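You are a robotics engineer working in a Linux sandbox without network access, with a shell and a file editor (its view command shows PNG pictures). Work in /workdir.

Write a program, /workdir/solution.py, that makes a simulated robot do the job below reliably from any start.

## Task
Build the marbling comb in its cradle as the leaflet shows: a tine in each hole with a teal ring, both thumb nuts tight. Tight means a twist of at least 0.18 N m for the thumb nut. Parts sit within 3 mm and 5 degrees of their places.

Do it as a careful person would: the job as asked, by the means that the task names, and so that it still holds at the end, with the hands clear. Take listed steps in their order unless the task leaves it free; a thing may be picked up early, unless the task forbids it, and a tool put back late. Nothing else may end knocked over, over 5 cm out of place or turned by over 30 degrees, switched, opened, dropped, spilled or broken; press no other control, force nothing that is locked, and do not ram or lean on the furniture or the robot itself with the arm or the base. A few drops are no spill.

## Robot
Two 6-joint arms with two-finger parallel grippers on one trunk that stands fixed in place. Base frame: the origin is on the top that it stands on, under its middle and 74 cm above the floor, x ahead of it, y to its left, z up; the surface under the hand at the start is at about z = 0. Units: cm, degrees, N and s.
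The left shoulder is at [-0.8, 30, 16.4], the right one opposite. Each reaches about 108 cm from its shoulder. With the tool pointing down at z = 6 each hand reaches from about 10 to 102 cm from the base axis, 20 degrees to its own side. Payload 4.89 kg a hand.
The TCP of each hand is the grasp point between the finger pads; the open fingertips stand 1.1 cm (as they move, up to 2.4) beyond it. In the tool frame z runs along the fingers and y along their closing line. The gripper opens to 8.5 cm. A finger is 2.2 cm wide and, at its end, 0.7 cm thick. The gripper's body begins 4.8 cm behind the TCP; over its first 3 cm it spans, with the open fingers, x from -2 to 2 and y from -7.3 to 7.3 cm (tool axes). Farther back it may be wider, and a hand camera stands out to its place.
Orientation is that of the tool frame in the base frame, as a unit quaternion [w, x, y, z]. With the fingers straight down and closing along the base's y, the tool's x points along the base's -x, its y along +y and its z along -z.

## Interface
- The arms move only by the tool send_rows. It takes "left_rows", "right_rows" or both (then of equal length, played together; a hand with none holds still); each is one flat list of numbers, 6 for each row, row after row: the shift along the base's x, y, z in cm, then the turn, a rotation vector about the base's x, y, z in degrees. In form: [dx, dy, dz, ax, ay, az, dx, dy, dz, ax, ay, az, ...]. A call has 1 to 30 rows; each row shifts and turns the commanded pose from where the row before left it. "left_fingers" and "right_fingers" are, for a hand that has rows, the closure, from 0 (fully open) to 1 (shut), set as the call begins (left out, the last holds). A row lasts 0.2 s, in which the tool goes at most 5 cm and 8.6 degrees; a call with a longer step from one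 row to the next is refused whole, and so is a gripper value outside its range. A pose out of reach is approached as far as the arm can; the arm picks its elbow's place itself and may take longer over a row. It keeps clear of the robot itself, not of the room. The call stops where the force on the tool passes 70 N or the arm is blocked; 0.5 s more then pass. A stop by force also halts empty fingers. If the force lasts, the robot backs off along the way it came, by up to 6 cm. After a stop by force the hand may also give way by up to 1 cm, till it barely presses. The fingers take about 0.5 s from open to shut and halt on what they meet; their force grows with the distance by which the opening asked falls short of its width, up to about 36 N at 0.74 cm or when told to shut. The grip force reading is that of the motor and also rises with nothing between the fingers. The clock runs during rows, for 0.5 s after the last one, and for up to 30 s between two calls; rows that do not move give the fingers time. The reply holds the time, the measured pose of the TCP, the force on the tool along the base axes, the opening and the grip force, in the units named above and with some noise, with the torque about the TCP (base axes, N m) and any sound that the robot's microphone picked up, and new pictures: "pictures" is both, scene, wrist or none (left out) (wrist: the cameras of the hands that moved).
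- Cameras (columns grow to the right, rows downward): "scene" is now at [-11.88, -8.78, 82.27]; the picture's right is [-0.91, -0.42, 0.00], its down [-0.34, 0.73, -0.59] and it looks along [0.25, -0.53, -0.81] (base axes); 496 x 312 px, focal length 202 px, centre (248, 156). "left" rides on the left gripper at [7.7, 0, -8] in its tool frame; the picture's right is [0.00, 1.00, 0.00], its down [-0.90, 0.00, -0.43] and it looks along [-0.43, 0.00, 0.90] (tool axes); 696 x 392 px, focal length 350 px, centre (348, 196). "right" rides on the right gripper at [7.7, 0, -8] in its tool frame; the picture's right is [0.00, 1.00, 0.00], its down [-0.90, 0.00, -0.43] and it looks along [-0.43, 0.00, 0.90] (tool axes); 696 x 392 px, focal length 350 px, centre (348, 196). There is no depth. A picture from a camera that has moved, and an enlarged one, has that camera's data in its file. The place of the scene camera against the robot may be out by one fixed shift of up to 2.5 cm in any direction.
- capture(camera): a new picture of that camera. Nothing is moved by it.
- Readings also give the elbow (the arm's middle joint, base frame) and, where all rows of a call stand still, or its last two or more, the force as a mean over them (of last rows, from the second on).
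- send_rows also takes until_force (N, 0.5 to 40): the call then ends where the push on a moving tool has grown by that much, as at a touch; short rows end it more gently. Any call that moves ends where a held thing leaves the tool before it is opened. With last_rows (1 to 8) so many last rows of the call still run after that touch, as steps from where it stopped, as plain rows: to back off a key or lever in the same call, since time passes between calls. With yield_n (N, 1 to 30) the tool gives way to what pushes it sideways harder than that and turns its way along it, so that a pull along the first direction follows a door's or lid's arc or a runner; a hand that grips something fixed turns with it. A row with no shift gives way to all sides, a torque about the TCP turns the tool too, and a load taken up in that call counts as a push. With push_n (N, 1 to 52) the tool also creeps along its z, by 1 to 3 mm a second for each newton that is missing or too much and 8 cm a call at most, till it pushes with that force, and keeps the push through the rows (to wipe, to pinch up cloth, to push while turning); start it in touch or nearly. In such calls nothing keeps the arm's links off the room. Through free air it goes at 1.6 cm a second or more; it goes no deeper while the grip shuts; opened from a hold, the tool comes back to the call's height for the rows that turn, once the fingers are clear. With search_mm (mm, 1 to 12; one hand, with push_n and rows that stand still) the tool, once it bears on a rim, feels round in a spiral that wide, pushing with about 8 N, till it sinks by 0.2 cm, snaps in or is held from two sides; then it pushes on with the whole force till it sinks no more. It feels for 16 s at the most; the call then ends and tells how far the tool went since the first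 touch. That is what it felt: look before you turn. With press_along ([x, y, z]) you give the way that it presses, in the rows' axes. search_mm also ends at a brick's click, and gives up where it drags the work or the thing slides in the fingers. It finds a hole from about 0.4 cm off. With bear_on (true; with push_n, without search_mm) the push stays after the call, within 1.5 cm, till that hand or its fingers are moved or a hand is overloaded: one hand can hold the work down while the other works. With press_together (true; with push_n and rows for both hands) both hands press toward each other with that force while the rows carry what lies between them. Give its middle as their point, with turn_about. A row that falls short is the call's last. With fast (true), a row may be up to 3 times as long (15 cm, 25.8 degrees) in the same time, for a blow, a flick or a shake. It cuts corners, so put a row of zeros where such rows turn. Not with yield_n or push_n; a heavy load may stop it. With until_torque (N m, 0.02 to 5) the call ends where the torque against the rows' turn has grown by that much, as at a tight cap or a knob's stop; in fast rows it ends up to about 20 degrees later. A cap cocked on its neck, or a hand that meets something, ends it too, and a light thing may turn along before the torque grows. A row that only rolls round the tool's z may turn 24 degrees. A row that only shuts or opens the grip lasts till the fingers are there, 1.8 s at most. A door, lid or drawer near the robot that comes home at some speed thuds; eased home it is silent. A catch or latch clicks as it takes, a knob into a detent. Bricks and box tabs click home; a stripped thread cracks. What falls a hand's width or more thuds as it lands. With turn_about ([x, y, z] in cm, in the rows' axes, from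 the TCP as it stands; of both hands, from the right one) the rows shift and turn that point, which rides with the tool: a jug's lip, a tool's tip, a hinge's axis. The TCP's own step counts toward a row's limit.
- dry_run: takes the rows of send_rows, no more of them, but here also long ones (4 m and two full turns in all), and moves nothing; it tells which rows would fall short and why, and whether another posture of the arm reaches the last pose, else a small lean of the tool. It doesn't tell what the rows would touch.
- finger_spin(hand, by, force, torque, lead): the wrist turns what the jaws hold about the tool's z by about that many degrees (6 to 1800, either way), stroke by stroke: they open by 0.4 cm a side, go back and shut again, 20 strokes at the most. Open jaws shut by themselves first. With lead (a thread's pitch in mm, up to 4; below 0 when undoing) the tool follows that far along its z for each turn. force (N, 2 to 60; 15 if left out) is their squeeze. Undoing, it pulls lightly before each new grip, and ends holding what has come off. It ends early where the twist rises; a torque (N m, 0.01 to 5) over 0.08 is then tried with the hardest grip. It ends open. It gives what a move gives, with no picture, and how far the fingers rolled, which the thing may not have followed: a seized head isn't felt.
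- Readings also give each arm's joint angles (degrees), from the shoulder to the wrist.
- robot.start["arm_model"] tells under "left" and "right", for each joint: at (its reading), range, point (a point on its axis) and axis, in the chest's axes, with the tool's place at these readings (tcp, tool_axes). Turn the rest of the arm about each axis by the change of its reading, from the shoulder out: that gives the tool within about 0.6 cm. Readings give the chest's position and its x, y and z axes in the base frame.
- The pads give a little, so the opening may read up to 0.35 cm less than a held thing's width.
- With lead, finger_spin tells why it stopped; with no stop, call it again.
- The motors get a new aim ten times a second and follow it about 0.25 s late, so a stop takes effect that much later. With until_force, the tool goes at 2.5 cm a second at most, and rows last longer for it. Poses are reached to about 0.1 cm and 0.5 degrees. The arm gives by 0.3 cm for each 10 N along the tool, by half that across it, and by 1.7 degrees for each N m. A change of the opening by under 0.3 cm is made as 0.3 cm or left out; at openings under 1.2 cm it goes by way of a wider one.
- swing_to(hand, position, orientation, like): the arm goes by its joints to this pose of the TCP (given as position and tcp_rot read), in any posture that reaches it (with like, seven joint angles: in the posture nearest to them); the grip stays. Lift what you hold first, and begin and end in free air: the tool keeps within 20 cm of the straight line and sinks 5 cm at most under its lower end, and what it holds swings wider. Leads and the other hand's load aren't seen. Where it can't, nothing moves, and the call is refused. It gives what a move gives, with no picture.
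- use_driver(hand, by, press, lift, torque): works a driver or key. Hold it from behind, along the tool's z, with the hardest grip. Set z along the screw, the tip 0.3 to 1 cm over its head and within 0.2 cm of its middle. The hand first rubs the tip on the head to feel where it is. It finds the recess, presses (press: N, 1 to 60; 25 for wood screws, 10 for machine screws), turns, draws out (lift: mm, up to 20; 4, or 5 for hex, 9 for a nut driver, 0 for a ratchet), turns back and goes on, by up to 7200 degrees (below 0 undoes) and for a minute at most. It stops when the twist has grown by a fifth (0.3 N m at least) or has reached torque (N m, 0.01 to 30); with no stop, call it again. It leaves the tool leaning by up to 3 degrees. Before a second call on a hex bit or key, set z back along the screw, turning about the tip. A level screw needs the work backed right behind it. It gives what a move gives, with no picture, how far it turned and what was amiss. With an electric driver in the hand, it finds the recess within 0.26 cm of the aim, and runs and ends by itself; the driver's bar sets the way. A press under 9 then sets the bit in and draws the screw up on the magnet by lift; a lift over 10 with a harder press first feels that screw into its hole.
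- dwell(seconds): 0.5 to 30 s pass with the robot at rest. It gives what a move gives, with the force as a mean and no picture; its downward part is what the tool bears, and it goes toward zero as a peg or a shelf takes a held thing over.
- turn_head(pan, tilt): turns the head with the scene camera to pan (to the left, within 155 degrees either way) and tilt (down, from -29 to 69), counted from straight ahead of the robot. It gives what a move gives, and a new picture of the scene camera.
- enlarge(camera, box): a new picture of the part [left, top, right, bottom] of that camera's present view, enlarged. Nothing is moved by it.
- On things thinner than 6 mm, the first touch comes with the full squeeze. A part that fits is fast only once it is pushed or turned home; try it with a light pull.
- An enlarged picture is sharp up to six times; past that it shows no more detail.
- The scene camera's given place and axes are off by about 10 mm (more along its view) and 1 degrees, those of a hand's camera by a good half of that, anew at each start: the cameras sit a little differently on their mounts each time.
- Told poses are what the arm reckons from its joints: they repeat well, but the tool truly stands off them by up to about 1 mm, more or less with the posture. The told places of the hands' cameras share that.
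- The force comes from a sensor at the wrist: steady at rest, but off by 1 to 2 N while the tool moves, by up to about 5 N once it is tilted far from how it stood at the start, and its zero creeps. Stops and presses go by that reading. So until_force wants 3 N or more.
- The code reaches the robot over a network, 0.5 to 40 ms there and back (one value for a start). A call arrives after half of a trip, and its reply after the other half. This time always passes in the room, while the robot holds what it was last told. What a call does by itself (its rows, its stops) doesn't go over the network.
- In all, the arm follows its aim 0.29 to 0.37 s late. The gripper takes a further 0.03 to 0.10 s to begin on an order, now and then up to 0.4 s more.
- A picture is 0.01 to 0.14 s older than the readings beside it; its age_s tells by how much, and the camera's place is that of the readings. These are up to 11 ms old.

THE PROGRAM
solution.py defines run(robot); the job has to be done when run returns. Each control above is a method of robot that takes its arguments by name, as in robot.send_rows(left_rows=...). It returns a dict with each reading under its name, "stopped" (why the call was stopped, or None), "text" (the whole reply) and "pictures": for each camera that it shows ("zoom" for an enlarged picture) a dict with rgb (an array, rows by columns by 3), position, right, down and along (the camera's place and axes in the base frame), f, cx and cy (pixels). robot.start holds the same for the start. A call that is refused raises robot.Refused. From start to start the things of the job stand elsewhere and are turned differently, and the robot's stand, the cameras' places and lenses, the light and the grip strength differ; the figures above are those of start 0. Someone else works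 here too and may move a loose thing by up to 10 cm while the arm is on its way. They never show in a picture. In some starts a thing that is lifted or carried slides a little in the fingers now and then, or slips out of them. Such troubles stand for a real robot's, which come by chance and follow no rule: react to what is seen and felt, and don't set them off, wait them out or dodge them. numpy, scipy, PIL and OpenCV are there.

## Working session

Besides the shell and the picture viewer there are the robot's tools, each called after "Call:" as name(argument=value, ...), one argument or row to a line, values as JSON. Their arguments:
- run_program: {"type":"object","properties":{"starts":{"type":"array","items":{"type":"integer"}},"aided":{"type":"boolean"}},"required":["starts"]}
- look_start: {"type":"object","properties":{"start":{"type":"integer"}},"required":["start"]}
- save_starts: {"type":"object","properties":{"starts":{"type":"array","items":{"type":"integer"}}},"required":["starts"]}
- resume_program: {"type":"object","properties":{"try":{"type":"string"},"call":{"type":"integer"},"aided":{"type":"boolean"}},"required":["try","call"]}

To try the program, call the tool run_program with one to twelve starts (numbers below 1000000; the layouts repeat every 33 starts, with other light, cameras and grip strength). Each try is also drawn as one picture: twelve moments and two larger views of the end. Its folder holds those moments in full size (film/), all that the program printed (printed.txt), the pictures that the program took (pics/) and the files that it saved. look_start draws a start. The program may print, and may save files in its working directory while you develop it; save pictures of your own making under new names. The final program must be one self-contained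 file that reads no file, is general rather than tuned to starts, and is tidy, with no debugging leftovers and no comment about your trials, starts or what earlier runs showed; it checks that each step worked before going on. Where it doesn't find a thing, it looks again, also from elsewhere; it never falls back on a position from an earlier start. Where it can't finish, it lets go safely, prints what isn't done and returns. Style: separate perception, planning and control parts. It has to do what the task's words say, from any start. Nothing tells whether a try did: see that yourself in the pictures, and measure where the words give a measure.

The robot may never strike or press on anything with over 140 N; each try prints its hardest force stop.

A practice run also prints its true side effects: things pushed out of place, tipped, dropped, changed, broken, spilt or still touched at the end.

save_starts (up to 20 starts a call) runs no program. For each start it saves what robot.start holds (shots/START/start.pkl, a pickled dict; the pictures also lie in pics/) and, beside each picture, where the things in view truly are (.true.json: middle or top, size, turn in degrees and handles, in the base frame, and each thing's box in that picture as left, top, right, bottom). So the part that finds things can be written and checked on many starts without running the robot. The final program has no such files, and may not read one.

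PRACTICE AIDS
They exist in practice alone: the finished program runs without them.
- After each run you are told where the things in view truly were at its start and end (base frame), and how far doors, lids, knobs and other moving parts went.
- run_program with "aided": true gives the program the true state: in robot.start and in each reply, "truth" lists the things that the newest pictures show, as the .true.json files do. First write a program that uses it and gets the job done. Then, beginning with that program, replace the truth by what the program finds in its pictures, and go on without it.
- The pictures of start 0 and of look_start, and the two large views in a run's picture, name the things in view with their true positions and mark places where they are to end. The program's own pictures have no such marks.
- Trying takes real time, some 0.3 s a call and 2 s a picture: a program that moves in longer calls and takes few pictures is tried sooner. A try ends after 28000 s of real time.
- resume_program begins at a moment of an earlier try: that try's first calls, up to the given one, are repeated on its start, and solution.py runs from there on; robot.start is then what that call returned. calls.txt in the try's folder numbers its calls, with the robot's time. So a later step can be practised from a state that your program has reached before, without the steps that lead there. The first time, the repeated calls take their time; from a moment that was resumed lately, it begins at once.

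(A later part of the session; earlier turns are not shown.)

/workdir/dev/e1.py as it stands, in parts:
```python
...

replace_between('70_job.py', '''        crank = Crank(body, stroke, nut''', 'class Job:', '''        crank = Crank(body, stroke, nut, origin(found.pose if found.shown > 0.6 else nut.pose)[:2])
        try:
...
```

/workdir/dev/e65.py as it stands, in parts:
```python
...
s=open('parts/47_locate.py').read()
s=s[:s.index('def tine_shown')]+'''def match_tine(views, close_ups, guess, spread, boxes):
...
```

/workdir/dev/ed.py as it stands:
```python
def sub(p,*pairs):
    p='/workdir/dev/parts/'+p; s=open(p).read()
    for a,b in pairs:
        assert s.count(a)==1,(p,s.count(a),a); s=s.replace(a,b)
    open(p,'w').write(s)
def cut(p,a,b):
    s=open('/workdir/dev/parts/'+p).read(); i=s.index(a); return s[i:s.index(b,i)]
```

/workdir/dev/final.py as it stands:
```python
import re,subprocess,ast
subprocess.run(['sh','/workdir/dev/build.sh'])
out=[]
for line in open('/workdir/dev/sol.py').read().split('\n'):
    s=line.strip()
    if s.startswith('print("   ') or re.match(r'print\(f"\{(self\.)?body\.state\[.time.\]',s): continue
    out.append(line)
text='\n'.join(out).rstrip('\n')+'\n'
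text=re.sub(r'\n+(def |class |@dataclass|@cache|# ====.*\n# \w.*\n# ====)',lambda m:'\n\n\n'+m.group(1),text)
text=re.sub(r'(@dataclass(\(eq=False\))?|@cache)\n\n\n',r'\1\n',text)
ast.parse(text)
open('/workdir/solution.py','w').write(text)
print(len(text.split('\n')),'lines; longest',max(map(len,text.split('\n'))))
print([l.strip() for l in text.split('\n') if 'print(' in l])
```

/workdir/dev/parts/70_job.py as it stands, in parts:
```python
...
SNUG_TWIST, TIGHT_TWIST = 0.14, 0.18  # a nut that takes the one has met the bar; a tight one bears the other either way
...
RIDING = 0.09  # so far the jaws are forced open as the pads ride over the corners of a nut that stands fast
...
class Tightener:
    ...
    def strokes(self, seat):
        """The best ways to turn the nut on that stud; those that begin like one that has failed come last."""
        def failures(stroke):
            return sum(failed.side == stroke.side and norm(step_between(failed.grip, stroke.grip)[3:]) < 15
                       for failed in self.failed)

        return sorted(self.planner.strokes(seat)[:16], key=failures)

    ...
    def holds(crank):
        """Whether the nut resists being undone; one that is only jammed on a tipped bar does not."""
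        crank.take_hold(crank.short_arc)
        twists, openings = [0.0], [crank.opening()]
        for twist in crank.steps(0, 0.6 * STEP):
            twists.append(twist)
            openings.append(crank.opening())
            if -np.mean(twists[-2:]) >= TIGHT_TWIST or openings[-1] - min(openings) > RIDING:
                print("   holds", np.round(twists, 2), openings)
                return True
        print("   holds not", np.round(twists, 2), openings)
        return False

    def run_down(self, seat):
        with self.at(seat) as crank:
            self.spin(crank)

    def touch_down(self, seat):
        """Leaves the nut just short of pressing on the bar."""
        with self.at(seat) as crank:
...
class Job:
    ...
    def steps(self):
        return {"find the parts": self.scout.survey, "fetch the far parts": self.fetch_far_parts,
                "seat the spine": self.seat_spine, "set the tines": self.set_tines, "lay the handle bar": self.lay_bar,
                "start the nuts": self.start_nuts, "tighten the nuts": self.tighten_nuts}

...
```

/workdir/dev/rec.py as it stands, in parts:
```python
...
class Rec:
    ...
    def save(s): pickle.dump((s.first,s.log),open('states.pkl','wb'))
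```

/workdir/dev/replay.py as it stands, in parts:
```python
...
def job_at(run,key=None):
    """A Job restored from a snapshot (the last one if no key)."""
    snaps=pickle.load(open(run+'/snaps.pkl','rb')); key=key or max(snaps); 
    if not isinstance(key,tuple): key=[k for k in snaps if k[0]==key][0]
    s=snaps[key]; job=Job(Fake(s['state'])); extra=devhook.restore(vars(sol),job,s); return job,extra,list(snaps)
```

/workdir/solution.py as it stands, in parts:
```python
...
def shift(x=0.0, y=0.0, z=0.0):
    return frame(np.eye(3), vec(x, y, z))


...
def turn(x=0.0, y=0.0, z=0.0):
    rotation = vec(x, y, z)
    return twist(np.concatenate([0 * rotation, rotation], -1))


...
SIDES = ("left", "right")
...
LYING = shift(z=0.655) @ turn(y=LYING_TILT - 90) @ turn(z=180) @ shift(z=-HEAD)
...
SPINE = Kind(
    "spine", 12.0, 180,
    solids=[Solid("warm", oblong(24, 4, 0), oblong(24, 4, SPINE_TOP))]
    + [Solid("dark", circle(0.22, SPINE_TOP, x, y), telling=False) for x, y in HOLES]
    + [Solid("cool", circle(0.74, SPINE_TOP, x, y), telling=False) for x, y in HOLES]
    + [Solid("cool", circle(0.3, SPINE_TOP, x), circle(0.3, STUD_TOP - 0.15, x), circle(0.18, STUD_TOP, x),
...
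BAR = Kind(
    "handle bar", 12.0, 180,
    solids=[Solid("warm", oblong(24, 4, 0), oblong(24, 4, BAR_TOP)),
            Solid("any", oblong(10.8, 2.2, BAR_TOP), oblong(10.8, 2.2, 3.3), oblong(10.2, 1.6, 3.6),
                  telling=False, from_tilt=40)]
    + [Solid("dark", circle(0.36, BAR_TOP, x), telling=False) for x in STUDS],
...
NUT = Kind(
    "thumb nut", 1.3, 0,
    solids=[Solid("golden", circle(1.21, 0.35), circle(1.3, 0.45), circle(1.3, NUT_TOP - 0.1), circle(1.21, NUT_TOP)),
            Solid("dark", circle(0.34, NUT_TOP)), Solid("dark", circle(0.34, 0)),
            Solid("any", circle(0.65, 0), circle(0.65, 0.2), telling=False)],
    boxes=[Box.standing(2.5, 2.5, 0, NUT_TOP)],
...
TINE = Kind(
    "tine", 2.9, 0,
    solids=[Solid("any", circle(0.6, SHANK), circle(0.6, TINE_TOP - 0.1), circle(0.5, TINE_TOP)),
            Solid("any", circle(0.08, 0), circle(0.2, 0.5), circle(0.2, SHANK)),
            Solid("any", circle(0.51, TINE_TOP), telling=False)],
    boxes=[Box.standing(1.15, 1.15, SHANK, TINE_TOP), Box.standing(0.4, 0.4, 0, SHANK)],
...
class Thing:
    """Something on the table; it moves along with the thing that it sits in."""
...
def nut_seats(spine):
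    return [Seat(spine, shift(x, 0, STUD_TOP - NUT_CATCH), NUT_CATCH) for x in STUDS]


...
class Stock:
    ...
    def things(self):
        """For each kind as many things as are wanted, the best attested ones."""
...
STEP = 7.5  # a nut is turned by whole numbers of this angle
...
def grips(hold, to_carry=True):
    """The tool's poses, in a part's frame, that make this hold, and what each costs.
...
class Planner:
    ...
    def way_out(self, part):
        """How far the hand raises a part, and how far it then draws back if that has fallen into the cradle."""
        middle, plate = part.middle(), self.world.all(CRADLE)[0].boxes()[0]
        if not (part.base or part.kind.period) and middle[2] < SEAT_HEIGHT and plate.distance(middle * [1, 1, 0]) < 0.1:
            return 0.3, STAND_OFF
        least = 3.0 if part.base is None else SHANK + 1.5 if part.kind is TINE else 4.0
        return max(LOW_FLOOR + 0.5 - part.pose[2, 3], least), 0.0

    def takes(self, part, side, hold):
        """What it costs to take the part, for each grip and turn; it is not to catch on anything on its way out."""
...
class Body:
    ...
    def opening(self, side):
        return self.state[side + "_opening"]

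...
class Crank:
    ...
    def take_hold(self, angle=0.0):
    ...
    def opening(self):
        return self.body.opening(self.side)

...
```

```bash
cd /workdir/runs; sed -n '90,230p' 072_start647/trace.txt | grep -v "dry_run\|capture\|enlarge\| n1 d" | cut -c1-170 | head -70; grep "##" 073_start635/trace.txt | grep "screw\|wound\|holds\|failed\|nut " | cut -c1-200 | tail -50
```

```text
##    base 0.95 0.12 [-0.14  0.11 -0.04 -0.04  0.07  0.02]
##    seated 0.31 0.73 [ 0.02 -0.03 -0.08  0.15 -0.11 -0.  ] [ 0.02 -0.03 -0.08]
71 965.7 send_rows l n26 d[-2.63 -3.76 4.92 75.65 82.53 141.47]  p[22.29 -47.27 22.85] F[-0.4 -1.4 -1.6] T[0.08 0.0 0.03] o3.79 g0.2 
##    base 0.0 0.0 [0. 0. 0. 0. 0. 0.]
##    seated 0.3 0.8 [-0.02 -0.11 -0.02  0.03 -0.    0.  ] [-0.02 -0.11 -0.02]
74 968.0 send_rows l n7 d[3.25 -0.77 -1.5 0.05 -0.49 30.06]  p[25.52 -48.06 21.36] F[-1.3 -1.0 -1.9] T[0.0 -0.13 0.12] o3.79 g0.0 
##    lead [ 20.9 -50.3   9.1] 0.88
77 970.2 send_rows l n4 d[-3.44 1.28 -1.5 -0.26 -0.11 -0.14]  p[22.08 -46.8 19.88] F[-1.0 -1.1 -1.5] T[0.06 -0.1 0.1] o3.79 g0.0 
81 973.1 send_rows l n7 d[0.56 -0.45 0.25 -0.08 0.35 -30.16]  p[22.59 -47.26 20.15] F[-1.0 -0.9 -1.2] T[0.05 -0.07 0.06] o3.79 g0.0 
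##    laid 1.0 134 0.0 0 True 1.0 0.66
##    located [ 20.96 -50.46   9.84] 134.2
##    no way False left hand would fall short: row 5, 6 (row 5: the arm would meet the robot's body; short by 4.9 cm and 0.0 degrees; no clear posture reaches the last po
##    no way False left hand would fall short: row 5, 6 (row 5: the arm would meet the robot's body; short by 4.9 cm and 0.0 degrees; no clear posture reaches the last po
##    no way False left hand would fall short: row 5, 6 (row 5: the arm would meet the robot's body; short by 4.9 cm and 0.0 degrees; no clear posture reaches the last po
##    no way False left hand would fall short: row 5, 6 (row 5: the arm would meet the robot's body; short by 4.9 cm and 0.0 degrees; no clear posture reaches the last po
##    no way False left hand would fall short: row 5, 6 (row 5: the arm would meet the robot's body; short by 4.9 cm and 0.0 degrees; no clear posture reaches the last po
##    no way False left hand would fall short: row 5, 6 (row 5: the arm would meet the robot's body; short by 4.9 cm and 0.0 degrees; no clear posture reaches the last po
##    no way False left hand would fall short: row 5, 6 (row 5: the arm would meet the robot's body; short by 4.9 cm and 0.0 degrees; no clear posture reaches the last po
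##    no way False left hand would fall short: row 5, 6 (row 5: the arm would meet the robot's body; short by 4.9 cm and 0.0 degrees; no clear posture reaches the last po
102 1005.4 send_rows l n5 d[1.24 0.82 -0.3 5.23 5.46 8.66]  p[23.86 -46.44 19.85] F[-0.6 -1.0 -1.0] T[0.06 -0.04 0.02] o3.79 g0.0 
## 1005 carry thumb nut left 1 15.1 [ 21.2 -50.   10.3] [12.9 -4.   1.3]
##    refit thumb nut 0.88 0.67 [ 0.01  0.01 -0.   -0.    0.    1.9 ]
104 1007.1 send_rows l n5 d[-1.08 -1.25 -3.65 0.19 -0.17 2.37]  p[22.83 -47.67 16.1] F[-0.4 -1.0 -0.4] T[0.11 -0.03 0.03] o3.79 g0.1 
##    refit thumb nut 1.0 0.67 [-0.04 -0.01  0.   -0.    0.   -0.52]
106 1009.8 send_rows l n6 d[-1.27 -1.73 -4.45 -0.05 -0.12 -0.67] {'until_force': 7} p[21.53 -49.43 11.67] F[-0.2 -0.7 -0.6] T[0.07 0.03 0.02] o3.79 g0.0 
111 1014.8 send_rows l n5 d[0.0 0.0 3.0 0.0 0.0 0.0]  p[21.53 -49.4 14.65] F[-0.5 -0.7 -0.7] T[0.07 -0.03 0.02] o2.52 g43.7 
113 1016.5 send_rows l n22 d[-7.22 45.41 -10.42 -21.94 47.93 -59.69]  p[23.04 -37.72 22.97] F[-0.2 -1.2 -0.5] T[0.17 -0.01 0.0] o0.0 g35.1 stopped in row 5 (left hand): t
## Trying again, as the part slipped from the left hand.
115 1019.8 send_rows l n9 d[2.75 2.23 8.27 0.0 0.0 0.0]  p[25.84 -35.51 31.21] F[-0.8 -0.6 -0.4] T[0.07 -0.07 0.03] o3.79 g0.1 
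117 1023.0 send_rows l n11 d[-3.4 -2.21 -9.79 0.49 -18.26 -61.75]  p[22.4 -37.77 21.45] F[0.3 0.8 0.0] T[-0.11 0.1 0.05] o3.79 g0.1 
120 1028.5 send_rows l n18 d[2.1 8.68 -2.01 -22.88 -11.89 -118.07]  p[24.56 -29.03 19.44] F[0.4 0.1 -0.8] T[-0.04 0.1 0.02] o3.79 g0.0 
123 1033.8 send_rows l n18 d[-3.63 -11.58 1.98 1.09 -24.97 -118.36]  p[20.89 -40.63 21.38] F[0.3 0.9 -1.2] T[-0.13 0.09 0.04] o3.79 g0.1 
126 1041.5 send_rows l n30 d[-18.03 26.96 0.04 15.71 15.67 208.86]  p[2.88 -13.69 21.42] F[0.9 0.3 0.5] T[-0.05 0.17 0.05] o3.79 g0.0 
129 1049.1 send_rows l n30 d[17.8 -27.94 -0.07 -16.12 -53.57 -202.74]  p[20.62 -41.6 21.36] F[-1.2 0.9 -2.6] T[-0.26 -0.18 0.09] o3.79 g0.1 
132 1056.0 send_rows l n26 d[9.16 23.36 -0.01 38.02 21.87 175.83]  p[29.81 -18.16 21.37] F[1.7 0.9 1.6] T[-0.22 0.24 0.14] o3.79 g0.2 
##    lead [ 21.7 -48.5   9.1] 0.64
135 1059.8 send_rows l n12 d[-6.2 -27.17 -1.31 -39.55 -0.8 -56.72]  p[23.64 -45.41 20.01] F[0.3 0.3 -0.3] T[-0.06 0.1 0.02] o3.79 g0.0 
139 1065.1 send_rows l n19 d[-2.44 -0.1 -0.15 -5.01 -49.4 -112.87]  p[21.19 -45.52 19.93] F[-1.0 -0.3 -2.7] T[-0.11 -0.16 0.12] o3.79 g0.0 
##    laid 0.94 88 0.25 90 True 0.94 0.99
##    located [ 21.81 -48.65   9.52] 88.3
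144 1082.8 send_rows l n25 d[0.55 3.59 -1.4 -31.05 94.73 146.34]  p[21.73 -41.85 18.49] F[-2.0 -1.8 -2.0] T[0.05 -0.22 0.22] o3.79 g0.1 
## 1083 carry thumb nut left 2 4.5 [ 22.  -49.3   9.5] [ 32. -40.   0.]
##    refit thumb nut 0.86 0.49 [ 0.01 -0.18  0.   -0.   -0.   -0.12]
146 1084.5 send_rows l n5 d[0.02 -2.58 -3.22 -0.25 -0.05 0.13]  p[21.69 -44.45 15.29] F[-1.8 -1.4 -1.6] T[0.03 -0.17 0.2] o3.79 g0.1 
##    refit thumb nut 1.0 0.42 [-0.01 -0.03  0.   -0.   -0.   -1.29]
148 1087.2 send_rows l n6 d[0.08 -2.91 -4.09 0.21 -0.22 -1.68] {'until_force': 7} p[21.84 -47.33 11.18] F[-2.5 -0.8 -1.7] T[-0.06 -0.25 0.26] o3.79 g0.1 
153 1092.1 send_rows l n5 d[0.0 0.0 3.0 0.0 0.0 0.0]  p[21.77 -47.4 14.22] F[-2.5 -0.7 -3.1] T[-0.16 -0.25 0.26] o2.56 g43.9 
155 1097.8 send_rows l n25 d[10.19 9.12 -9.58 -17.07 110.81 111.85]  p[31.91 -38.24 4.68] F[-3.6 -1.7 -3.6] T[-0.21 -0.25 0.48] o2.56 g43.1 
156 1098.8 send_rows l n2 d[0.05 -0.04 -0.99 -0.07 0.06 -0.11]  p[32.0 -38.29 3.68] F[-3.6 -1.7 -3.0] T[-0.15 -0.28 0.5] o2.56 g43.7 
162 1104.5 send_rows l n6 d[0.02 -0.02 -0.99 0.29 -0.16 -0.18] {'until_force': 6.0} p[31.96 -38.26 2.65] F[-4.1 -1.1 -2.9] T[-0.19 -0.31 0.54] o2.56 g43.7 
##    lowered 0.0 0.0 0.01 [-4.1 -1.1 -2.9]
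164 1107.9 send_rows l n9 d[-0.06 7.35 5.2 0.0 0.0 0.0]  p[31.83 -30.94 7.89] F[-2.7 -2.0 -3.1] T[-0.2 -0.18 0.35] o3.84 g0.0 
##    refit thumb nut 0.92 0.82 [ 0.18  0.43  0.   -0.    0.    0.  ]
##    lies [ 0.18  0.43  0.   -0.    0.    0.  ]
## STOP enough
## END 1107.9 cpu 150
## 901 carry thumb nut right 3 8.3 [-1.6 -5.7  1.3] [ 19.1 -10.    1.3]
##    refit thumb nut 0.72 0.92 [-0.02 -0.01 -0.   -0.    0.    0.75]
##    refit thumb nut 0.7 0.79 [-0.05  0.04  0.   -0.    0.    0.27]
##    refit thumb nut 0.84 0.92 [-0.03 -0.02  0.    0.   -0.   -0.96]
## 933 carry thumb nut right 0 4.0 [ 19.1 -10.    1.3] [ 20.3 -51.5   9. ]
##    refit thumb nut 1.0 0.79 [ 0.13  0.01  0.    0.   -0.   -0.42]
##    refit thumb nut 0.96 0.83 [-0.05 -0.    0.    0.   -0.   -0.09]
## 978 screw left 180.0 2.2
##    nut 0.93 [ 0.1   0.19 -0.08 -0.07  0.03  0.  ]
## 1197 screw left 45.0 8.0
##    nut 0.99 [ 0.15  0.21 -0.03 -0.05  0.01  0.  ]
##    wound [0.11 0.12 0.21] [2.39, 2.39, 2.39, 2.39]
## 1642 screw left 180.0 2.2
##    nut 1.0 [ 0.03  0.15 -0.07 -0.08  0.02  0.  ]
##    holds [ 0.    0.07 -0.22 -0.23] [2.48, 2.45, 2.39, 2.39]
## 1733 screw left 45.0 8.0
##    nut 0.96 [ 0.09  0.17 -0.07 -0.02 -0.   -0.  ]
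##    holds not [ 0.   -0.15 -0.13 -0.08 -0.08 -0.02  0.05 -0.09 -0.17 -0.17 -0.18] [2.57, 2.6, 2.6, 2.6, 2.57, 2.51, 2.48, 2.39, 2.39, 2.39, 2.39]
## A step failed, as a nut does not hold.
## 1829 screw left 45.0 8.0
##    nut 0.96 [ 0.08  0.21 -0.05 -0.03  0.01  0.  ]
## 1901 screw left 180.0 2.2
##    nut 1.0 [ 0.02  0.21 -0.04 -0.09  0.01  0.  ]
## 1929 screw left 45.0 8.0
##    nut 0.98 [ 0.08  0.24 -0.06 -0.01 -0.02 -0.  ]
##    wound [-0.02  0.05  0.16  0.15  0.2 ] [2.39, 2.39, 2.39, 2.39, 2.39, 2.39]
## 2054 screw left 180.0 2.2
##    nut 1.0 [ 0.01  0.21 -0.05 -0.08  0.02 -0.  ]
##    holds [ 0.   -0.14 -0.1  -0.03 -0.04  0.01  0.04  0.11 -0.1  -0.17 -0.24] [2.57, 2.57, 2.6, 2.6, 2.6, 2.57, 2.51, 2.45, 2.39, 2.39, 2.45]
## 2167 screw left 45.0 8.0
##    nut 0.95 [ 0.1   0.27 -0.07 -0.03  0.01 -0.  ]
##    holds not [ 0.   -0.13 -0.12 -0.11 -0.11 -0.02 -0.05  0.07  0.03 -0.16 -0.14] [2.57, 2.57, 2.6, 2.6, 2.6, 2.57, 2.51, 2.48, 2.45, 2.39, 2.39]
## A step failed, as a nut does not hold.
## 2289 screw left 45.0 8.0
##    nut 0.94 [ 0.11  0.18 -0.05 -0.02  0.01  0.  ]
## 2361 screw left 180.0 2.2
##    nut 1.0 [ 0.04  0.15 -0.03 -0.09  0.01 -0.  ]
## 2389 screw left 45.0 8.0
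##    nut 0.97 [ 0.21  0.21 -0.1  -0.01 -0.01  0.  ]
##    wound [0.14 0.17] [2.39, 2.39, 2.39]
## 2496 screw left 180.0 2.2
##    nut 0.97 [ 0.03  0.15 -0.01 -0.07  0.04 -0.  ]
##    holds [ 0.   -0.29 -0.2 ] [2.45, 2.45, 2.48]
## 2612 screw left 45.0 8.0
##    nut 0.95 [ 0.11  0.16 -0.09  0.   -0.01 -0.  ]
##    holds [ 0.   -0.04 -0.02 -0.01  0.09 -0.17 -0.3 ] [2.6, 2.57, 2.57, 2.51, 2.45, 2.39, 2.45]
```

```bash
cd /workdir/dev; python3 - <<'E'
from ed import *
sub('70_job.py',
('''        """Whether the nut resists being undone; one that is only jammed on a tipped bar does not."""
        crank.take_hold(crank.short_arc)
        twists, openings = [0.0], [crank.opening()]
        for twist in crank.steps(0, 0.6 * STEP):
            twists.append(twist)
            openings.append(crank.opening())
            if -np.mean(twists[-2:]) >= TIGHT_TWIST or openings[-1] - min(openings) > RIDING:
                print("   holds", np.round(twists, 2), openings)
                return True
        print("   holds not", np.round(twists, 2), openings)
        return False
''','''        """Whether the nut resists being undone; one that is only jammed on a tipped bar does not.

        A stroke in which the pads have only slid off the nut's corners tells nothing, and is made again.
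        """
        for _ in range(2):
            crank.take_hold(crank.short_arc)
            twists, openings = [0.0], [crank.opening()]
            for twist in crank.steps(0, 0.6 * STEP):
                twists.append(twist)
                openings.append(crank.opening())
                if -np.mean(twists[-2:]) >= TIGHT_TWIST or openings[-1] - min(openings) > RIDING:
                    print("   holds", np.round(twists, 2), openings)
                    return True
            print("   holds not", np.round(twists, 2), openings)
            if np.ptp(openings) < RIDING:
                break
        return False
'''))
E
python3 final.py; cat > t_face3.py <<'E'
from replay import *
job,(nut,),_=job_at('/workdir/runs/071_start647'); P=job.planner
t=Thing(TINE,shift(23.5,-40,1)@turn(z=90)@LYING); job.world.things.append(t)
print(P.way_out(t),[(P.takes(t,s,h).shape,P.takes(t,s,h).min().round(1)) for h in TINE.holds for s in SIDES])
print([[len(grips(h)[0]) for h in k.holds] for k in (SPINE,BAR,NUT,TINE)])
print([(s.side,s.arc,round(s.cost,1)) for seat in nut_seats(job.spine) for s in P.strokes(seat)[:1]])
E
timeout 60 python3 t_face3.py; cd /tmp; cp /workdir/dev/final_071.py old_final.py; python3 -c "
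from old_final import *
print([[len(grips(h)[0]) for h in k.holds] for k in (SPINE,BAR,NUT,TINE)])"; diff old_final.py /workdir/solution.py | grep -c '^[<>]'; head -32 /workdir/solution.py; grep -n "open(\|truth\|pickle\|/workdir" /workdir/solution.py
```

```text
2666 lines; longest 120
['print(f"Trying again, as {failure}.")', 'print(f"Trying elsewhere, as {failure}.")', 'print(f"A step failed, as {failure}.")', 'print(f"The {side} arm is not at rest, as {failure}.")', 'print(f"Not done: {\', \'.join(left)}." if left else "The comb is built and both nuts are tight.")']
(0.3, 9.0) [((10, 24), np.float64(inf)), ((10, 24), np.float64(inf)), ((18, 24), np.float64(inf)), ((18, 24), np.float64(inf)), ((72, 24), np.float64(inf)), ((72, 24), np.float64(inf)), ((6, 24), np.float64(inf)), ((6, 24), np.float64(inf))]
[[23, 30, 6], [48, 18], [7, 16, 48, 30], [10, 18, 72, 6]]
[('left', np.float64(45.0), np.float64(8.0)), ('left', np.float64(180.0), np.float64(2.2))]
[[23, 30, 6], [48, 18], [7, 16, 48], [10, 18, 72, 6]]
38
"""Builds the marbling comb in its cradle: spine, tines, handle bar, thumb nuts.

Sections: geometry, robot model, parts, perception, planning, control, job.
Units are cm, degrees, N and N m.  A pose is a 4 x 4 matrix in the base frame;
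most functions also take whole arrays of poses.
"""

from contextlib import contextmanager
from dataclasses import dataclass, field, replace
from functools import cache
from itertools import chain, combinations, cycle, islice, product

import cv2
import numpy as np
from scipy.ndimage import binary_opening, distance_transform_edt, gaussian_filter1d, map_coordinates
from scipy.optimize import linear_sum_assignment
from scipy.sparse.csgraph import dijkstra
from scipy.spatial import ConvexHull
from scipy.spatial.transform import Rotation


class Failure(Exception):
    """A step did not work out."""


class Moved(Failure):
    """A thing is no longer where it was seen."""


class Dropped(Failure):
    """The held part has left the fingers."""
```

Call:
run_program(
  starts=[700,701,702,703,704,705,706,707,708,709,710,711],
)

```text
start 700: the program ran to its end; ended at 1377 s after 844 calls; force stops 0; side effects: none; picture: runs/074_start700/film.png
truly, at the start (base frame, cm): comb spine middle [33.2, -44.5, 2.4], turned 111.0 degrees; comb tine middle [30.7, -63.1, 3.3], turned -105.0 degrees; comb tine middle [29.8, -67.0, 3.3], turned -105.0 degrees; comb tine middle [28.9, -70.9, 3.3], turned -105.0 degrees; comb handle bar middle [12.7, -70.7, 1.8], turned 128.0 degrees; thumb nut middle [37.6, -23.2, 0.7], turned 93.0 degrees; thumb nut middle [41.2, -68.5, 0.7], turned -62.0 degrees; tine holder middle [33.5, -8.7, 1.4], turned -82.0 degrees; comb leaflet middle [54.1, -27.6, 13.3], turned -89.0 degrees; walnut bow tie middle [34.0, 14.5, 0.7], turned 8.0 degrees; walnut bow tie middle [28.5, 14.5, 0.7], turned 3.0 degrees; walnut bow tie middle [23.0, 14.5, 0.7], turned -6.0 degrees; tine holder middle [29.8, -67.0, 1.4], turned -103.0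 degrees; short frame bar middle [23.0, 24.1, 0.9], turned -3.0 degrees
truly, at the end (base frame, cm): comb spine middle [20.5, -36.0, 7.2], turned 90.0 degrees; comb handle bar middle [20.5, -36.0, 9.0], turned -90.0 degrees; thumb nut middle [20.5, -46.4, 9.1], turned 39.0 degrees; thumb nut middle [20.5, -25.6, 9.1], turned 176.0 degrees; frame leaflet middle [51.9, 50.0, 13.3], turned -90.0 degrees; walnut bow tie middle [34.0, 14.5, 0.7], turned 8.0 degrees; walnut bow tie middle [28.5, 14.5, 0.7], turned 3.0 degrees; short frame bar middle [23.0, 24.1, 0.9], turned -3.0 degrees; walnut bow tie middle [23.0, 14.5, 0.7], turned -6.0 degrees
Trying again, as the part slipped from the right hand.
The comb is built and both nuts are tight.

start 701: the program ran to its end; ended at 1806 s after 1169 calls; force stops 0; side effects: none; picture: runs/074_start701/film.png
truly, at the start (base frame, cm): comb spine middle [24.7, -19.4, 2.4], turned 4.0 degrees; comb tine middle [30.6, -70.8, 3.3], turned -120.0 degrees; comb tine middle [28.6, -74.3, 3.3], turned -120.0 degrees; comb tine middle [26.8, -77.8, 3.3], turned -120.0 degrees; comb handle bar middle [28.8, -62.0, 1.8], turned 2.0 degrees; thumb nut middle [40.2, -69.9, 0.7], turned -9.0 degrees; tine holder middle [28.7, -74.3, 1.4], turned -118.0 degrees; comb leaflet middle [52.4, -34.4, 13.3], turned -91.0 degrees; tine holder middle [30.1, -6.0, 1.4], turned -77.0 degrees
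truly, at the end (base frame, cm): comb spine middle [20.5, -41.0, 7.2], turned -90.0 degrees; comb tine middle [19.6, -33.5, 4.3], turned -97.0 degrees; comb handle bar middle [20.6, -41.0, 9.0], turned 90.0 degrees; thumb nut middle [20.5, -51.4, 9.1], turned 148.0 degrees; thumb nut middle [20.5, -30.6, 9.1], turned 147.0 degrees; frame leaflet middle [51.9, 45.0, 13.3], turned -90.0 degrees; short frame bar middle [23.0, 27.1, 0.9], turned 3.0 degrees; short frame bar middle [23.0, 19.1, 0.9], turned -3.0 degrees
Trying again, as the part slipped from the left hand.
Trying again, as the part slipped from the left hand.
Trying again, as the part slipped from the right hand.
Trying again, as the part slipped from the left hand.
Trying again, as the part slipped from the left hand.
The comb is built and both nuts are tight.

start 702: the program ran to its end; ended at 1561 s after 998 calls; force stops 0; side effects: none; picture: runs/074_start702/film.png
truly, at the start (base frame, cm): comb spine middle [14.1, -22.6, 2.4], turned 30.0 degrees; comb tine middle [12.3, -73.2, 3.3], turned -72.0 degrees; comb tine middle [13.5, -77.0, 3.3], turned -72.0 degrees; comb tine middle [15.0, -80.8, 3.3], turned -72.0 degrees; comb handle bar middle [27.0, -59.1, 1.8], turned -148.0 degrees; thumb nut middle [30.4, -36.4, 0.7], turned -126.0 degrees; thumb nut middle [22.0, -74.8, 0.7], turned 68.0 degrees; tine holder middle [25.2, -5.8, 1.4], turned -115.0 degrees; short frame bar middle [23.0, 19.1, 0.9], turned -3.0 degrees; tine holder middle [13.6, -77.0, 1.4], turned -70.0 degrees
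truly, at the end (base frame, cm): comb spine middle [20.5, -41.0, 7.2], turned 90.0 degrees; comb handle bar middle [20.5, -41.0, 9.0], turned -90.0 degrees; thumb nut middle [20.5, -30.6, 9.1], turned -77.0 degrees; thumb nut middle [20.4, -51.4, 9.1], turned 117.0 degrees; frame leaflet middle [51.9, 45.0, 13.3], turned -90.0 degrees; short frame bar middle [23.0, 27.1, 0.9], turned 3.0 degrees; short frame bar middle [23.0, 19.1, 0.9], turned -3.0 degrees
Trying again, as the part slipped from the right hand.
The comb is built and both nuts are tight.

start 703: the program ran to its end; ended at 1701 s after 1105 calls; force stops 0; side effects: none; picture: runs/074_start703/film.png
truly, at the start (base frame, cm): comb spine middle [33.3, -29.3, 2.4], turned -60.0 degrees; comb handle bar middle [30.0, -55.1, 1.8], turned 72.0 degrees; thumb nut middle [27.1, 4.9, 0.7], turned 30.0 degrees; thumb nut middle [41.3, -75.8, 0.7], turned -120.0 degrees; comb leaflet middle [54.3, -40.4, 13.3], turned -86.0 degrees; walnut bow tie middle [34.0, 9.5, 0.7], turned 8.0 degrees; walnut bow tie middle [28.5, 9.5, 0.7], turned 3.0 degrees; tine holder middle [19.0, -6.7, 1.4], turned -115.0 degrees; walnut bow tie middle [23.0, 9.5, 0.7], turned -6.0 degrees; walnut bow tie middle [17.5, 9.5, 0.7], turned 4.0 degrees; short frame bar middle [23.0, 19.1, 0.9], turned -3.0 degrees; tine holder middle [16.1, -74.1, 1.4], turned -93.0 degrees
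truly, at the end (base frame, cm): comb spine middle [20.5, -41.1, 7.2], turned -90.0 degrees; comb handle bar middle [20.6, -41.1, 9.0], turned 90.0 degrees; thumb nut middle [20.5, -51.5, 9.1], turned -18.0 degrees; thumb nut middle [20.5, -30.7, 9.1], turned 29.0 degrees; short frame bar middle [23.0, 27.1, 0.9], turned 3.0 degrees; walnut bow tie middle [34.0, 9.5, 0.7], turned 8.0 degrees; short frame bar middle [23.0, 19.1, 0.9], turned -3.0 degrees; walnut bow tie middle [28.5, 9.5, 0.7], turned 3.0 degrees
Trying again, as the spine is not where it was.
Trying again, as the tine holder is not where it was.
Trying again, as the part slipped from the left hand.
Trying again, as the part slipped from the right hand.
The comb is built and both nuts are tight.

start 704: the program ran to its end; ended at 1977 s after 1249 calls; force stops 0; side effects: none; picture: runs/074_start704/film.png
truly, at the start (base frame, cm): comb spine middle [37.0, -17.5, 2.4], turned -102.0 degrees; comb tine middle [12.9, -13.2, 3.3], turned -54.0 degrees; comb tine middle [15.1, -16.5, 3.3], turned -54.0 degrees; comb tine middle [17.4, -19.8, 3.3], turned -54.0 degrees; comb tine middle [24.8, -73.3, 3.3], turned -69.0 degrees; comb tine middle [26.4, -77.0, 3.3], turned -69.0 degrees; comb handle bar middle [32.2, -49.3, 1.8], turned 83.0 degrees; thumb nut middle [23.8, -18.5, 0.7], turned -112.0 degrees; thumb nut middle [14.3, -83.9, 0.7], turned -2.0 degrees; walnut bow tie middle [34.0, 9.5, 0.7], turned 8.0 degrees; tine holder middle [24.8, -73.3, 1.4], turned -67.0 degrees; walnut bow tie middle [28.5, 9.5, 0.7], turned 3.0 degrees; comb leaflet middle [55.5, -36.6, 13.3], turned -82.0 degrees; tine holder middle [15.1, -16.5, 1.4], turned -56.0 degrees
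truly, at the end (base frame, cm): comb spine middle [20.5, -41.0, 7.2], turned -90.0 degrees; comb handle bar middle [20.5, -40.9, 9.0], turned 90.0 degrees; thumb nut middle [20.5, -30.6, 9.1], turned -158.0 degrees; thumb nut middle [20.4, -51.4, 9.1], turned 33.0 degrees; frame leaflet middle [51.9, 45.0, 13.3], turned -90.0 degrees; walnut bow tie middle [34.0, 9.5, 0.7], turned 8.0 degrees; walnut bow tie middle [28.5, 9.5, 0.7], turned 3.0 degrees
A step failed, as a nut does not hold.
The comb is built and both nuts are tight.

start 705: the program ran to its end; ended at 1721 s after 1054 calls; force stops 0; side effects: none; picture: runs/074_start705/film.png
truly, at the start (base frame, cm): comb spine middle [28.8, -20.8, 2.4], turned 101.0 degrees; comb handle bar middle [36.5, -51.7, 1.8], turned -94.0 degrees; thumb nut middle [25.2, -72.0, 0.7], turned 162.0 degrees; tine holder middle [15.6, -73.2, 1.4], turned -76.0 degrees
truly, at the end (base frame, cm): comb spine middle [20.5, -41.0, 7.2], turned 90.0 degrees; comb handle bar middle [20.5, -41.0, 9.0], turned -90.0 degrees; thumb nut middle [20.4, -51.4, 9.1], turned -60.0 degrees; thumb nut middle [20.5, -30.6, 9.1], turned -94.0 degrees; frame leaflet middle [51.9, 45.0, 13.3], turned -90.0 degrees; short frame bar middle [23.0, 27.1, 0.9], turned 3.0 degrees; short frame bar middle [23.0, 19.1, 0.9], turned -3.0 degrees
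Trying again, as the part slipped from the right hand.
Trying again, as the part slipped from the left hand.
The comb is built and both nuts are tight.

start 706: the program ran to its end; ended at 1469 s after 915 calls; force stops 0; side effects: none; picture: runs/074_start706/film.png
truly, at the start (base frame, cm): comb spine middle [6.5, -23.7, 2.4], turned -161.0 degrees; comb tine middle [13.0, -74.2, 3.3], turned -58.0 degrees; comb tine middle [15.2, -77.6, 3.3], turned -58.0 degrees; comb tine middle [17.5, -80.9, 3.3], turned -58.0 degrees; comb handle bar middle [31.6, -54.8, 1.8], turned 76.0 degrees; thumb nut middle [34.4, -33.3, 0.7], turned -137.0 degrees; thumb nut middle [9.2, -53.3, 0.7], turned 158.0 degrees; tine holder middle [15.3, -77.6, 1.4], turned -56.0 degrees; tine holder middle [22.8, -6.3, 1.4], turned -101.0 degrees; comb leaflet middle [52.9, -40.1, 13.3], turned -93.0 degrees
truly, at the end (base frame, cm): comb spine middle [20.5, -41.0, 7.2], turned -90.0 degrees; comb handle bar middle [20.5, -40.9, 9.0], turned 89.0 degrees; thumb nut middle [20.4, -51.4, 9.1], turned -122.0 degrees; thumb nut middle [20.5, -30.6, 9.1], turned 140.0 degrees; frame leaflet middle [51.9, 45.0, 13.3], turned -90.0 degrees; short frame bar middle [23.0, 27.1, 0.9], turned 3.0 degrees; short frame bar middle [23.0, 19.1, 0.9], turned -3.0 degrees
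Trying again, as the thumb nut is not where it was.
The comb is built and both nuts are tight.

start 707: the program ran to its end; ended at 1562 s after 972 calls; force stops 0; side effects: none; picture: runs/074_start707/film.png
truly, at the start (base frame, cm): comb spine middle [21.2, -26.1, 2.4], turned -6.0 degrees; comb tine middle [29.3, -72.9, 3.3], turned -109.0 degrees; comb tine middle [28.0, -76.8, 3.3], turned -109.0 degrees; comb tine middle [26.9, -80.6, 3.3], turned -109.0 degrees; comb handle bar middle [33.1, -54.5, 1.8], turned 87.0 degrees; thumb nut middle [40.4, -71.8, 0.7], turned -74.0 degrees; tine holder middle [28.0, -76.8, 1.4], turned -107.0 degrees
truly, at the end (base frame, cm): comb spine middle [20.5, -46.0, 7.2], turned 90.0 degrees; comb handle bar middle [20.5, -46.0, 9.0], turned 90.0 degrees; thumb nut middle [20.5, -35.6, 9.1], turned -18.0 degrees; thumb nut middle [20.5, -56.4, 9.1], turned -146.0 degrees; frame leaflet middle [51.9, 40.0, 13.3], turned -90.0 degrees
The comb is built and both nuts are tight.

start 708: the program ran to its end; ended at 1380 s after 840 calls; force stops 0; side effects: none; picture: runs/074_start708/film.png
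truly, at the start (base frame, cm): comb spine middle [30.7, -31.5, 2.4], turned 90.0 degrees; comb tine middle [22.7, -5.1, 3.3], turned -110.0 degrees; comb tine middle [21.2, -8.8, 3.3], turned -110.0 degrees; comb tine middle [19.7, -12.5, 3.3], turned -110.0 degrees; comb tine middle [28.0, -64.8, 3.3], turned -85.0 degrees; comb tine middle [28.4, -68.8, 3.3], turned -85.0 degrees; comb tine middle [29.0, -72.8, 3.3], turned -85.0 degrees; comb handle bar middle [22.5, -55.3, 1.8], turned -170.0 degrees; thumb nut middle [30.0, -15.3, 0.7], turned -131.0 degrees; thumb nut middle [35.7, -63.7, 0.7], turned -166.0 degrees; tine holder middle [28.5, -68.8, 1.4], turned -83.0 degrees; tine holder middle [21.1, -8.8, 1.4], turned -112.0 degrees; walnut bow tie middle [34.0, 14.5, 0.7], turned 8.0 degrees; walnut bow tie middle [28.5, 14.5, 0.7], turned 3.0 degrees; comb leaflet middle [54.9, -29.3, 13.3], turned -81.0 degrees
truly, at the end (base frame, cm): comb spine middle [20.5, -36.0, 7.2], turned 90.0 degrees; comb handle bar middle [20.5, -36.0, 9.0], turned -90.0 degrees; thumb nut middle [20.5, -25.6, 9.0], turned 115.0 degrees; thumb nut middle [20.5, -46.4, 9.1], turned 78.0 degrees
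The comb is built and both nuts are tight.

start 709: the program ran to its end; ended at 1673 s after 1120 calls; force stops 0; side effects: none; picture: runs/074_start709/film.png
truly, at the start (base frame, cm): comb spine middle [20.3, -20.5, 2.4], turned 9.0 degrees; comb tine middle [13.3, -64.3, 3.3], turned -94.0 degrees; comb tine middle [13.1, -68.3, 3.3], turned -94.0 degrees; comb tine middle [13.0, -72.3, 3.3], turned -94.0 degrees; comb handle bar middle [42.0, -81.6, 1.8], turned 70.0 degrees; thumb nut middle [28.3, -61.2, 0.7], turned -3.0 degrees; tine holder middle [13.1, -68.3, 1.4], turned -92.0 degrees; tine holder middle [29.2, -8.1, 1.4], turned -58.0 degrees
truly, at the end (base frame, cm): comb spine middle [20.5, -41.0, 7.2], turned 90.0 degrees; comb handle bar middle [20.6, -40.9, 9.0], turned 90.0 degrees; thumb nut middle [20.5, -51.4, 9.1], turned 61.0 degrees; thumb nut middle [20.5, -30.6, 9.1], turned 68.0 degrees; frame leaflet middle [51.9, 45.0, 13.3], turned -90.0 degrees; short frame bar middle [23.0, 27.1, 0.9], turned 3.0 degrees; short frame bar middle [23.0, 19.1, 0.9], turned -3.0 degrees
Trying again, as the part slipped from the left hand.
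The comb is built and both nuts are tight.

start 710: the program ran to its end; ended at 1663 s after 1032 calls; force stops 0; side effects: none; picture: runs/074_start710/film.png
truly, at the start (base frame, cm): comb spine middle [33.3, -32.7, 2.4], turned -114.0 degrees; comb tine middle [31.6, -68.2, 3.3], turned -97.0 degrees; comb handle bar middle [4.6, -68.2, 1.8], turned -65.0 degrees; thumb nut middle [46.9, -13.8, 0.7], turned -130.0 degrees; comb leaflet middle [53.4, -40.6, 13.3], turned -88.0 degrees; tine holder middle [31.2, -72.2, 1.4], turned -95.0 degrees
truly, at the end (base frame, cm): comb spine middle [20.5, -41.0, 7.2], turned -90.0 degrees; comb handle bar middle [20.5, -41.0, 9.0], turned -90.0 degrees; thumb nut middle [20.5, -51.4, 9.1], turned 102.0 degrees; thumb nut middle [20.5, -30.6, 9.1], turned -131.0 degrees; frame leaflet middle [51.9, 45.0, 13.3], turned -90.0 degrees; short frame bar middle [23.0, 27.1, 0.9], turned 3.0 degrees; short frame bar middle [23.0, 19.1, 0.9], turned -3.0 degrees
Trying again, as the handle bar is not where it was.
The comb is built and both nuts are tight.

start 711: the program ran to its end; ended at 584 s after 411 calls; force stops 0; side effects: none; picture: runs/074_start711/film.png
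truly, at the start (base frame, cm): comb spine middle [13.7, -20.2, 2.4], turned 16.0 degrees; comb handle bar middle [25.9, -60.3, 1.8], turned 13.0 degrees; thumb nut middle [30.3, -41.1, 0.7], turned 55.0 degrees; thumb nut middle [17.1, -75.3, 0.7], turned -138.0 degrees; comb leaflet middle [56.2, -45.3, 13.3], turned -95.0 degrees; tine holder middle [25.9, -73.3, 1.4], turned -73.0 degrees; walnut bow tie middle [34.0, 9.5, 0.7], turned 8.0 degrees
truly, at the end (base frame, cm): comb spine middle [20.5, -41.0, 7.2], turned 90.0 degrees; comb tine middle [21.4, -42.4, 4.3], turned -11.0 degrees; comb tine middle [21.4, -36.5, 4.3], turned -81.0 degrees; comb tine middle [19.6, -39.5, 4.3], turned -71.0 degrees; comb tine middle [21.4, -48.5, 4.3], turned -14.0 degrees; comb tine middle [9.0, -34.2, 0.4], turned 63.0 degrees; comb handle bar middle [34.0, -57.9, 1.8], turned 90.0 degrees; thumb nut middle [30.3, -41.1, 0.7], turned 55.0 degrees; thumb nut middle [30.1, -30.0, 0.7], turned -143.0 degrees; frame leaflet middle [51.9, 45.0, 13.3], turned -90.0 degrees; walnut bow tie middle [34.0, 9.5, 0.7], turned 8.0 degrees; short frame bar middle [23.0, 19.1, 0.9], turned -3.0 degrees; walnut bow tie middle [28.5, 9.5, 0.7], turned 3.0 degrees
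A step failed, as no hand can carry the tine.
A step failed, as no hand can carry the tine.
A step failed, as no hand can carry the tine.
A step failed, as no hand can carry the tine.
Not done: set the tines, lay the handle bar, start the nuts, tighten the nuts.
```

```bash
cd /workdir/runs; cp ../solution.py ../dev/final_074.py; python3 - <<'E'
from PIL import Image, ImageDraw
import glob
S=Image.new('RGB',(1920,1200))
for k,s in enumerate(range(700,712)):
    im=Image.open(f'074_start{s}/film.png').convert('RGB').crop((0,600,640,1000)).resize((480,300))
    ImageDraw.Draw(im).text((4,4),str(s),fill=(255,0,0))
    S.paste(im,(480*(k%4),300*(k//4)))
S.crop((0,0,1920,900)).save('/tmp/ends.png')
fs=sorted(glob.glob('074_start711/pics/*.png'),key=lambda f:int(f.split('/')[-1].split('_')[0]))
print(len(fs),[f.split('/')[-1][:-4] for f in fs[-75:]])
fs=fs[-72:]
S=Image.new('RGB',(1920,9*135))
for k,f in enumerate(fs):
    im=Image.open(f).convert('RGB').resize((240,135)); ImageDraw.Draw(im).text((2,2),f.split('/')[-1][:-4],fill=(255,0,0)); S.paste(im,(240*(k%8),135*(k//8)))
S.save('/tmp/m.png')
E
```

```text
118 ['167_zoom', '175_right', '178_right', '185_right', '186_zoom', '190_right', '191_zoom', '195_right', '196_zoom', '206_right', '210_right', '212_right', '220_right', '221_zoom', '224_right', '225_zoom', '229_right', '230_zoom', '235_right', '236_zoom', '245_right', '253_left', '255_left', '263_left', '266_left', '269_left', '277_left', '280_left', '285_left', '287_left', '295_left', '296_zoom', '299_left', '300_zoom', '304_left', '305_zoom', '312_left', '317_left', '319_left', '326_left', '327_zoom', '330_left', '331_zoom', '336_left', '337_zoom', '343_left', '347_left', '350_left', '357_left', '358_zoom', '361_left', '362_zoom', '366_left', '367_zoom', '375_left',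 '381_right', '383_right', '391_right', '392_zoom', '395_right', '396_zoom', '400_right', '401_zoom', '408_right', '416_left', '418_left', '425_left', '426_zoom', '429_left', '430_zoom', '435_left', '436_zoom', '445_left', '446_zoom', '453_left']
```

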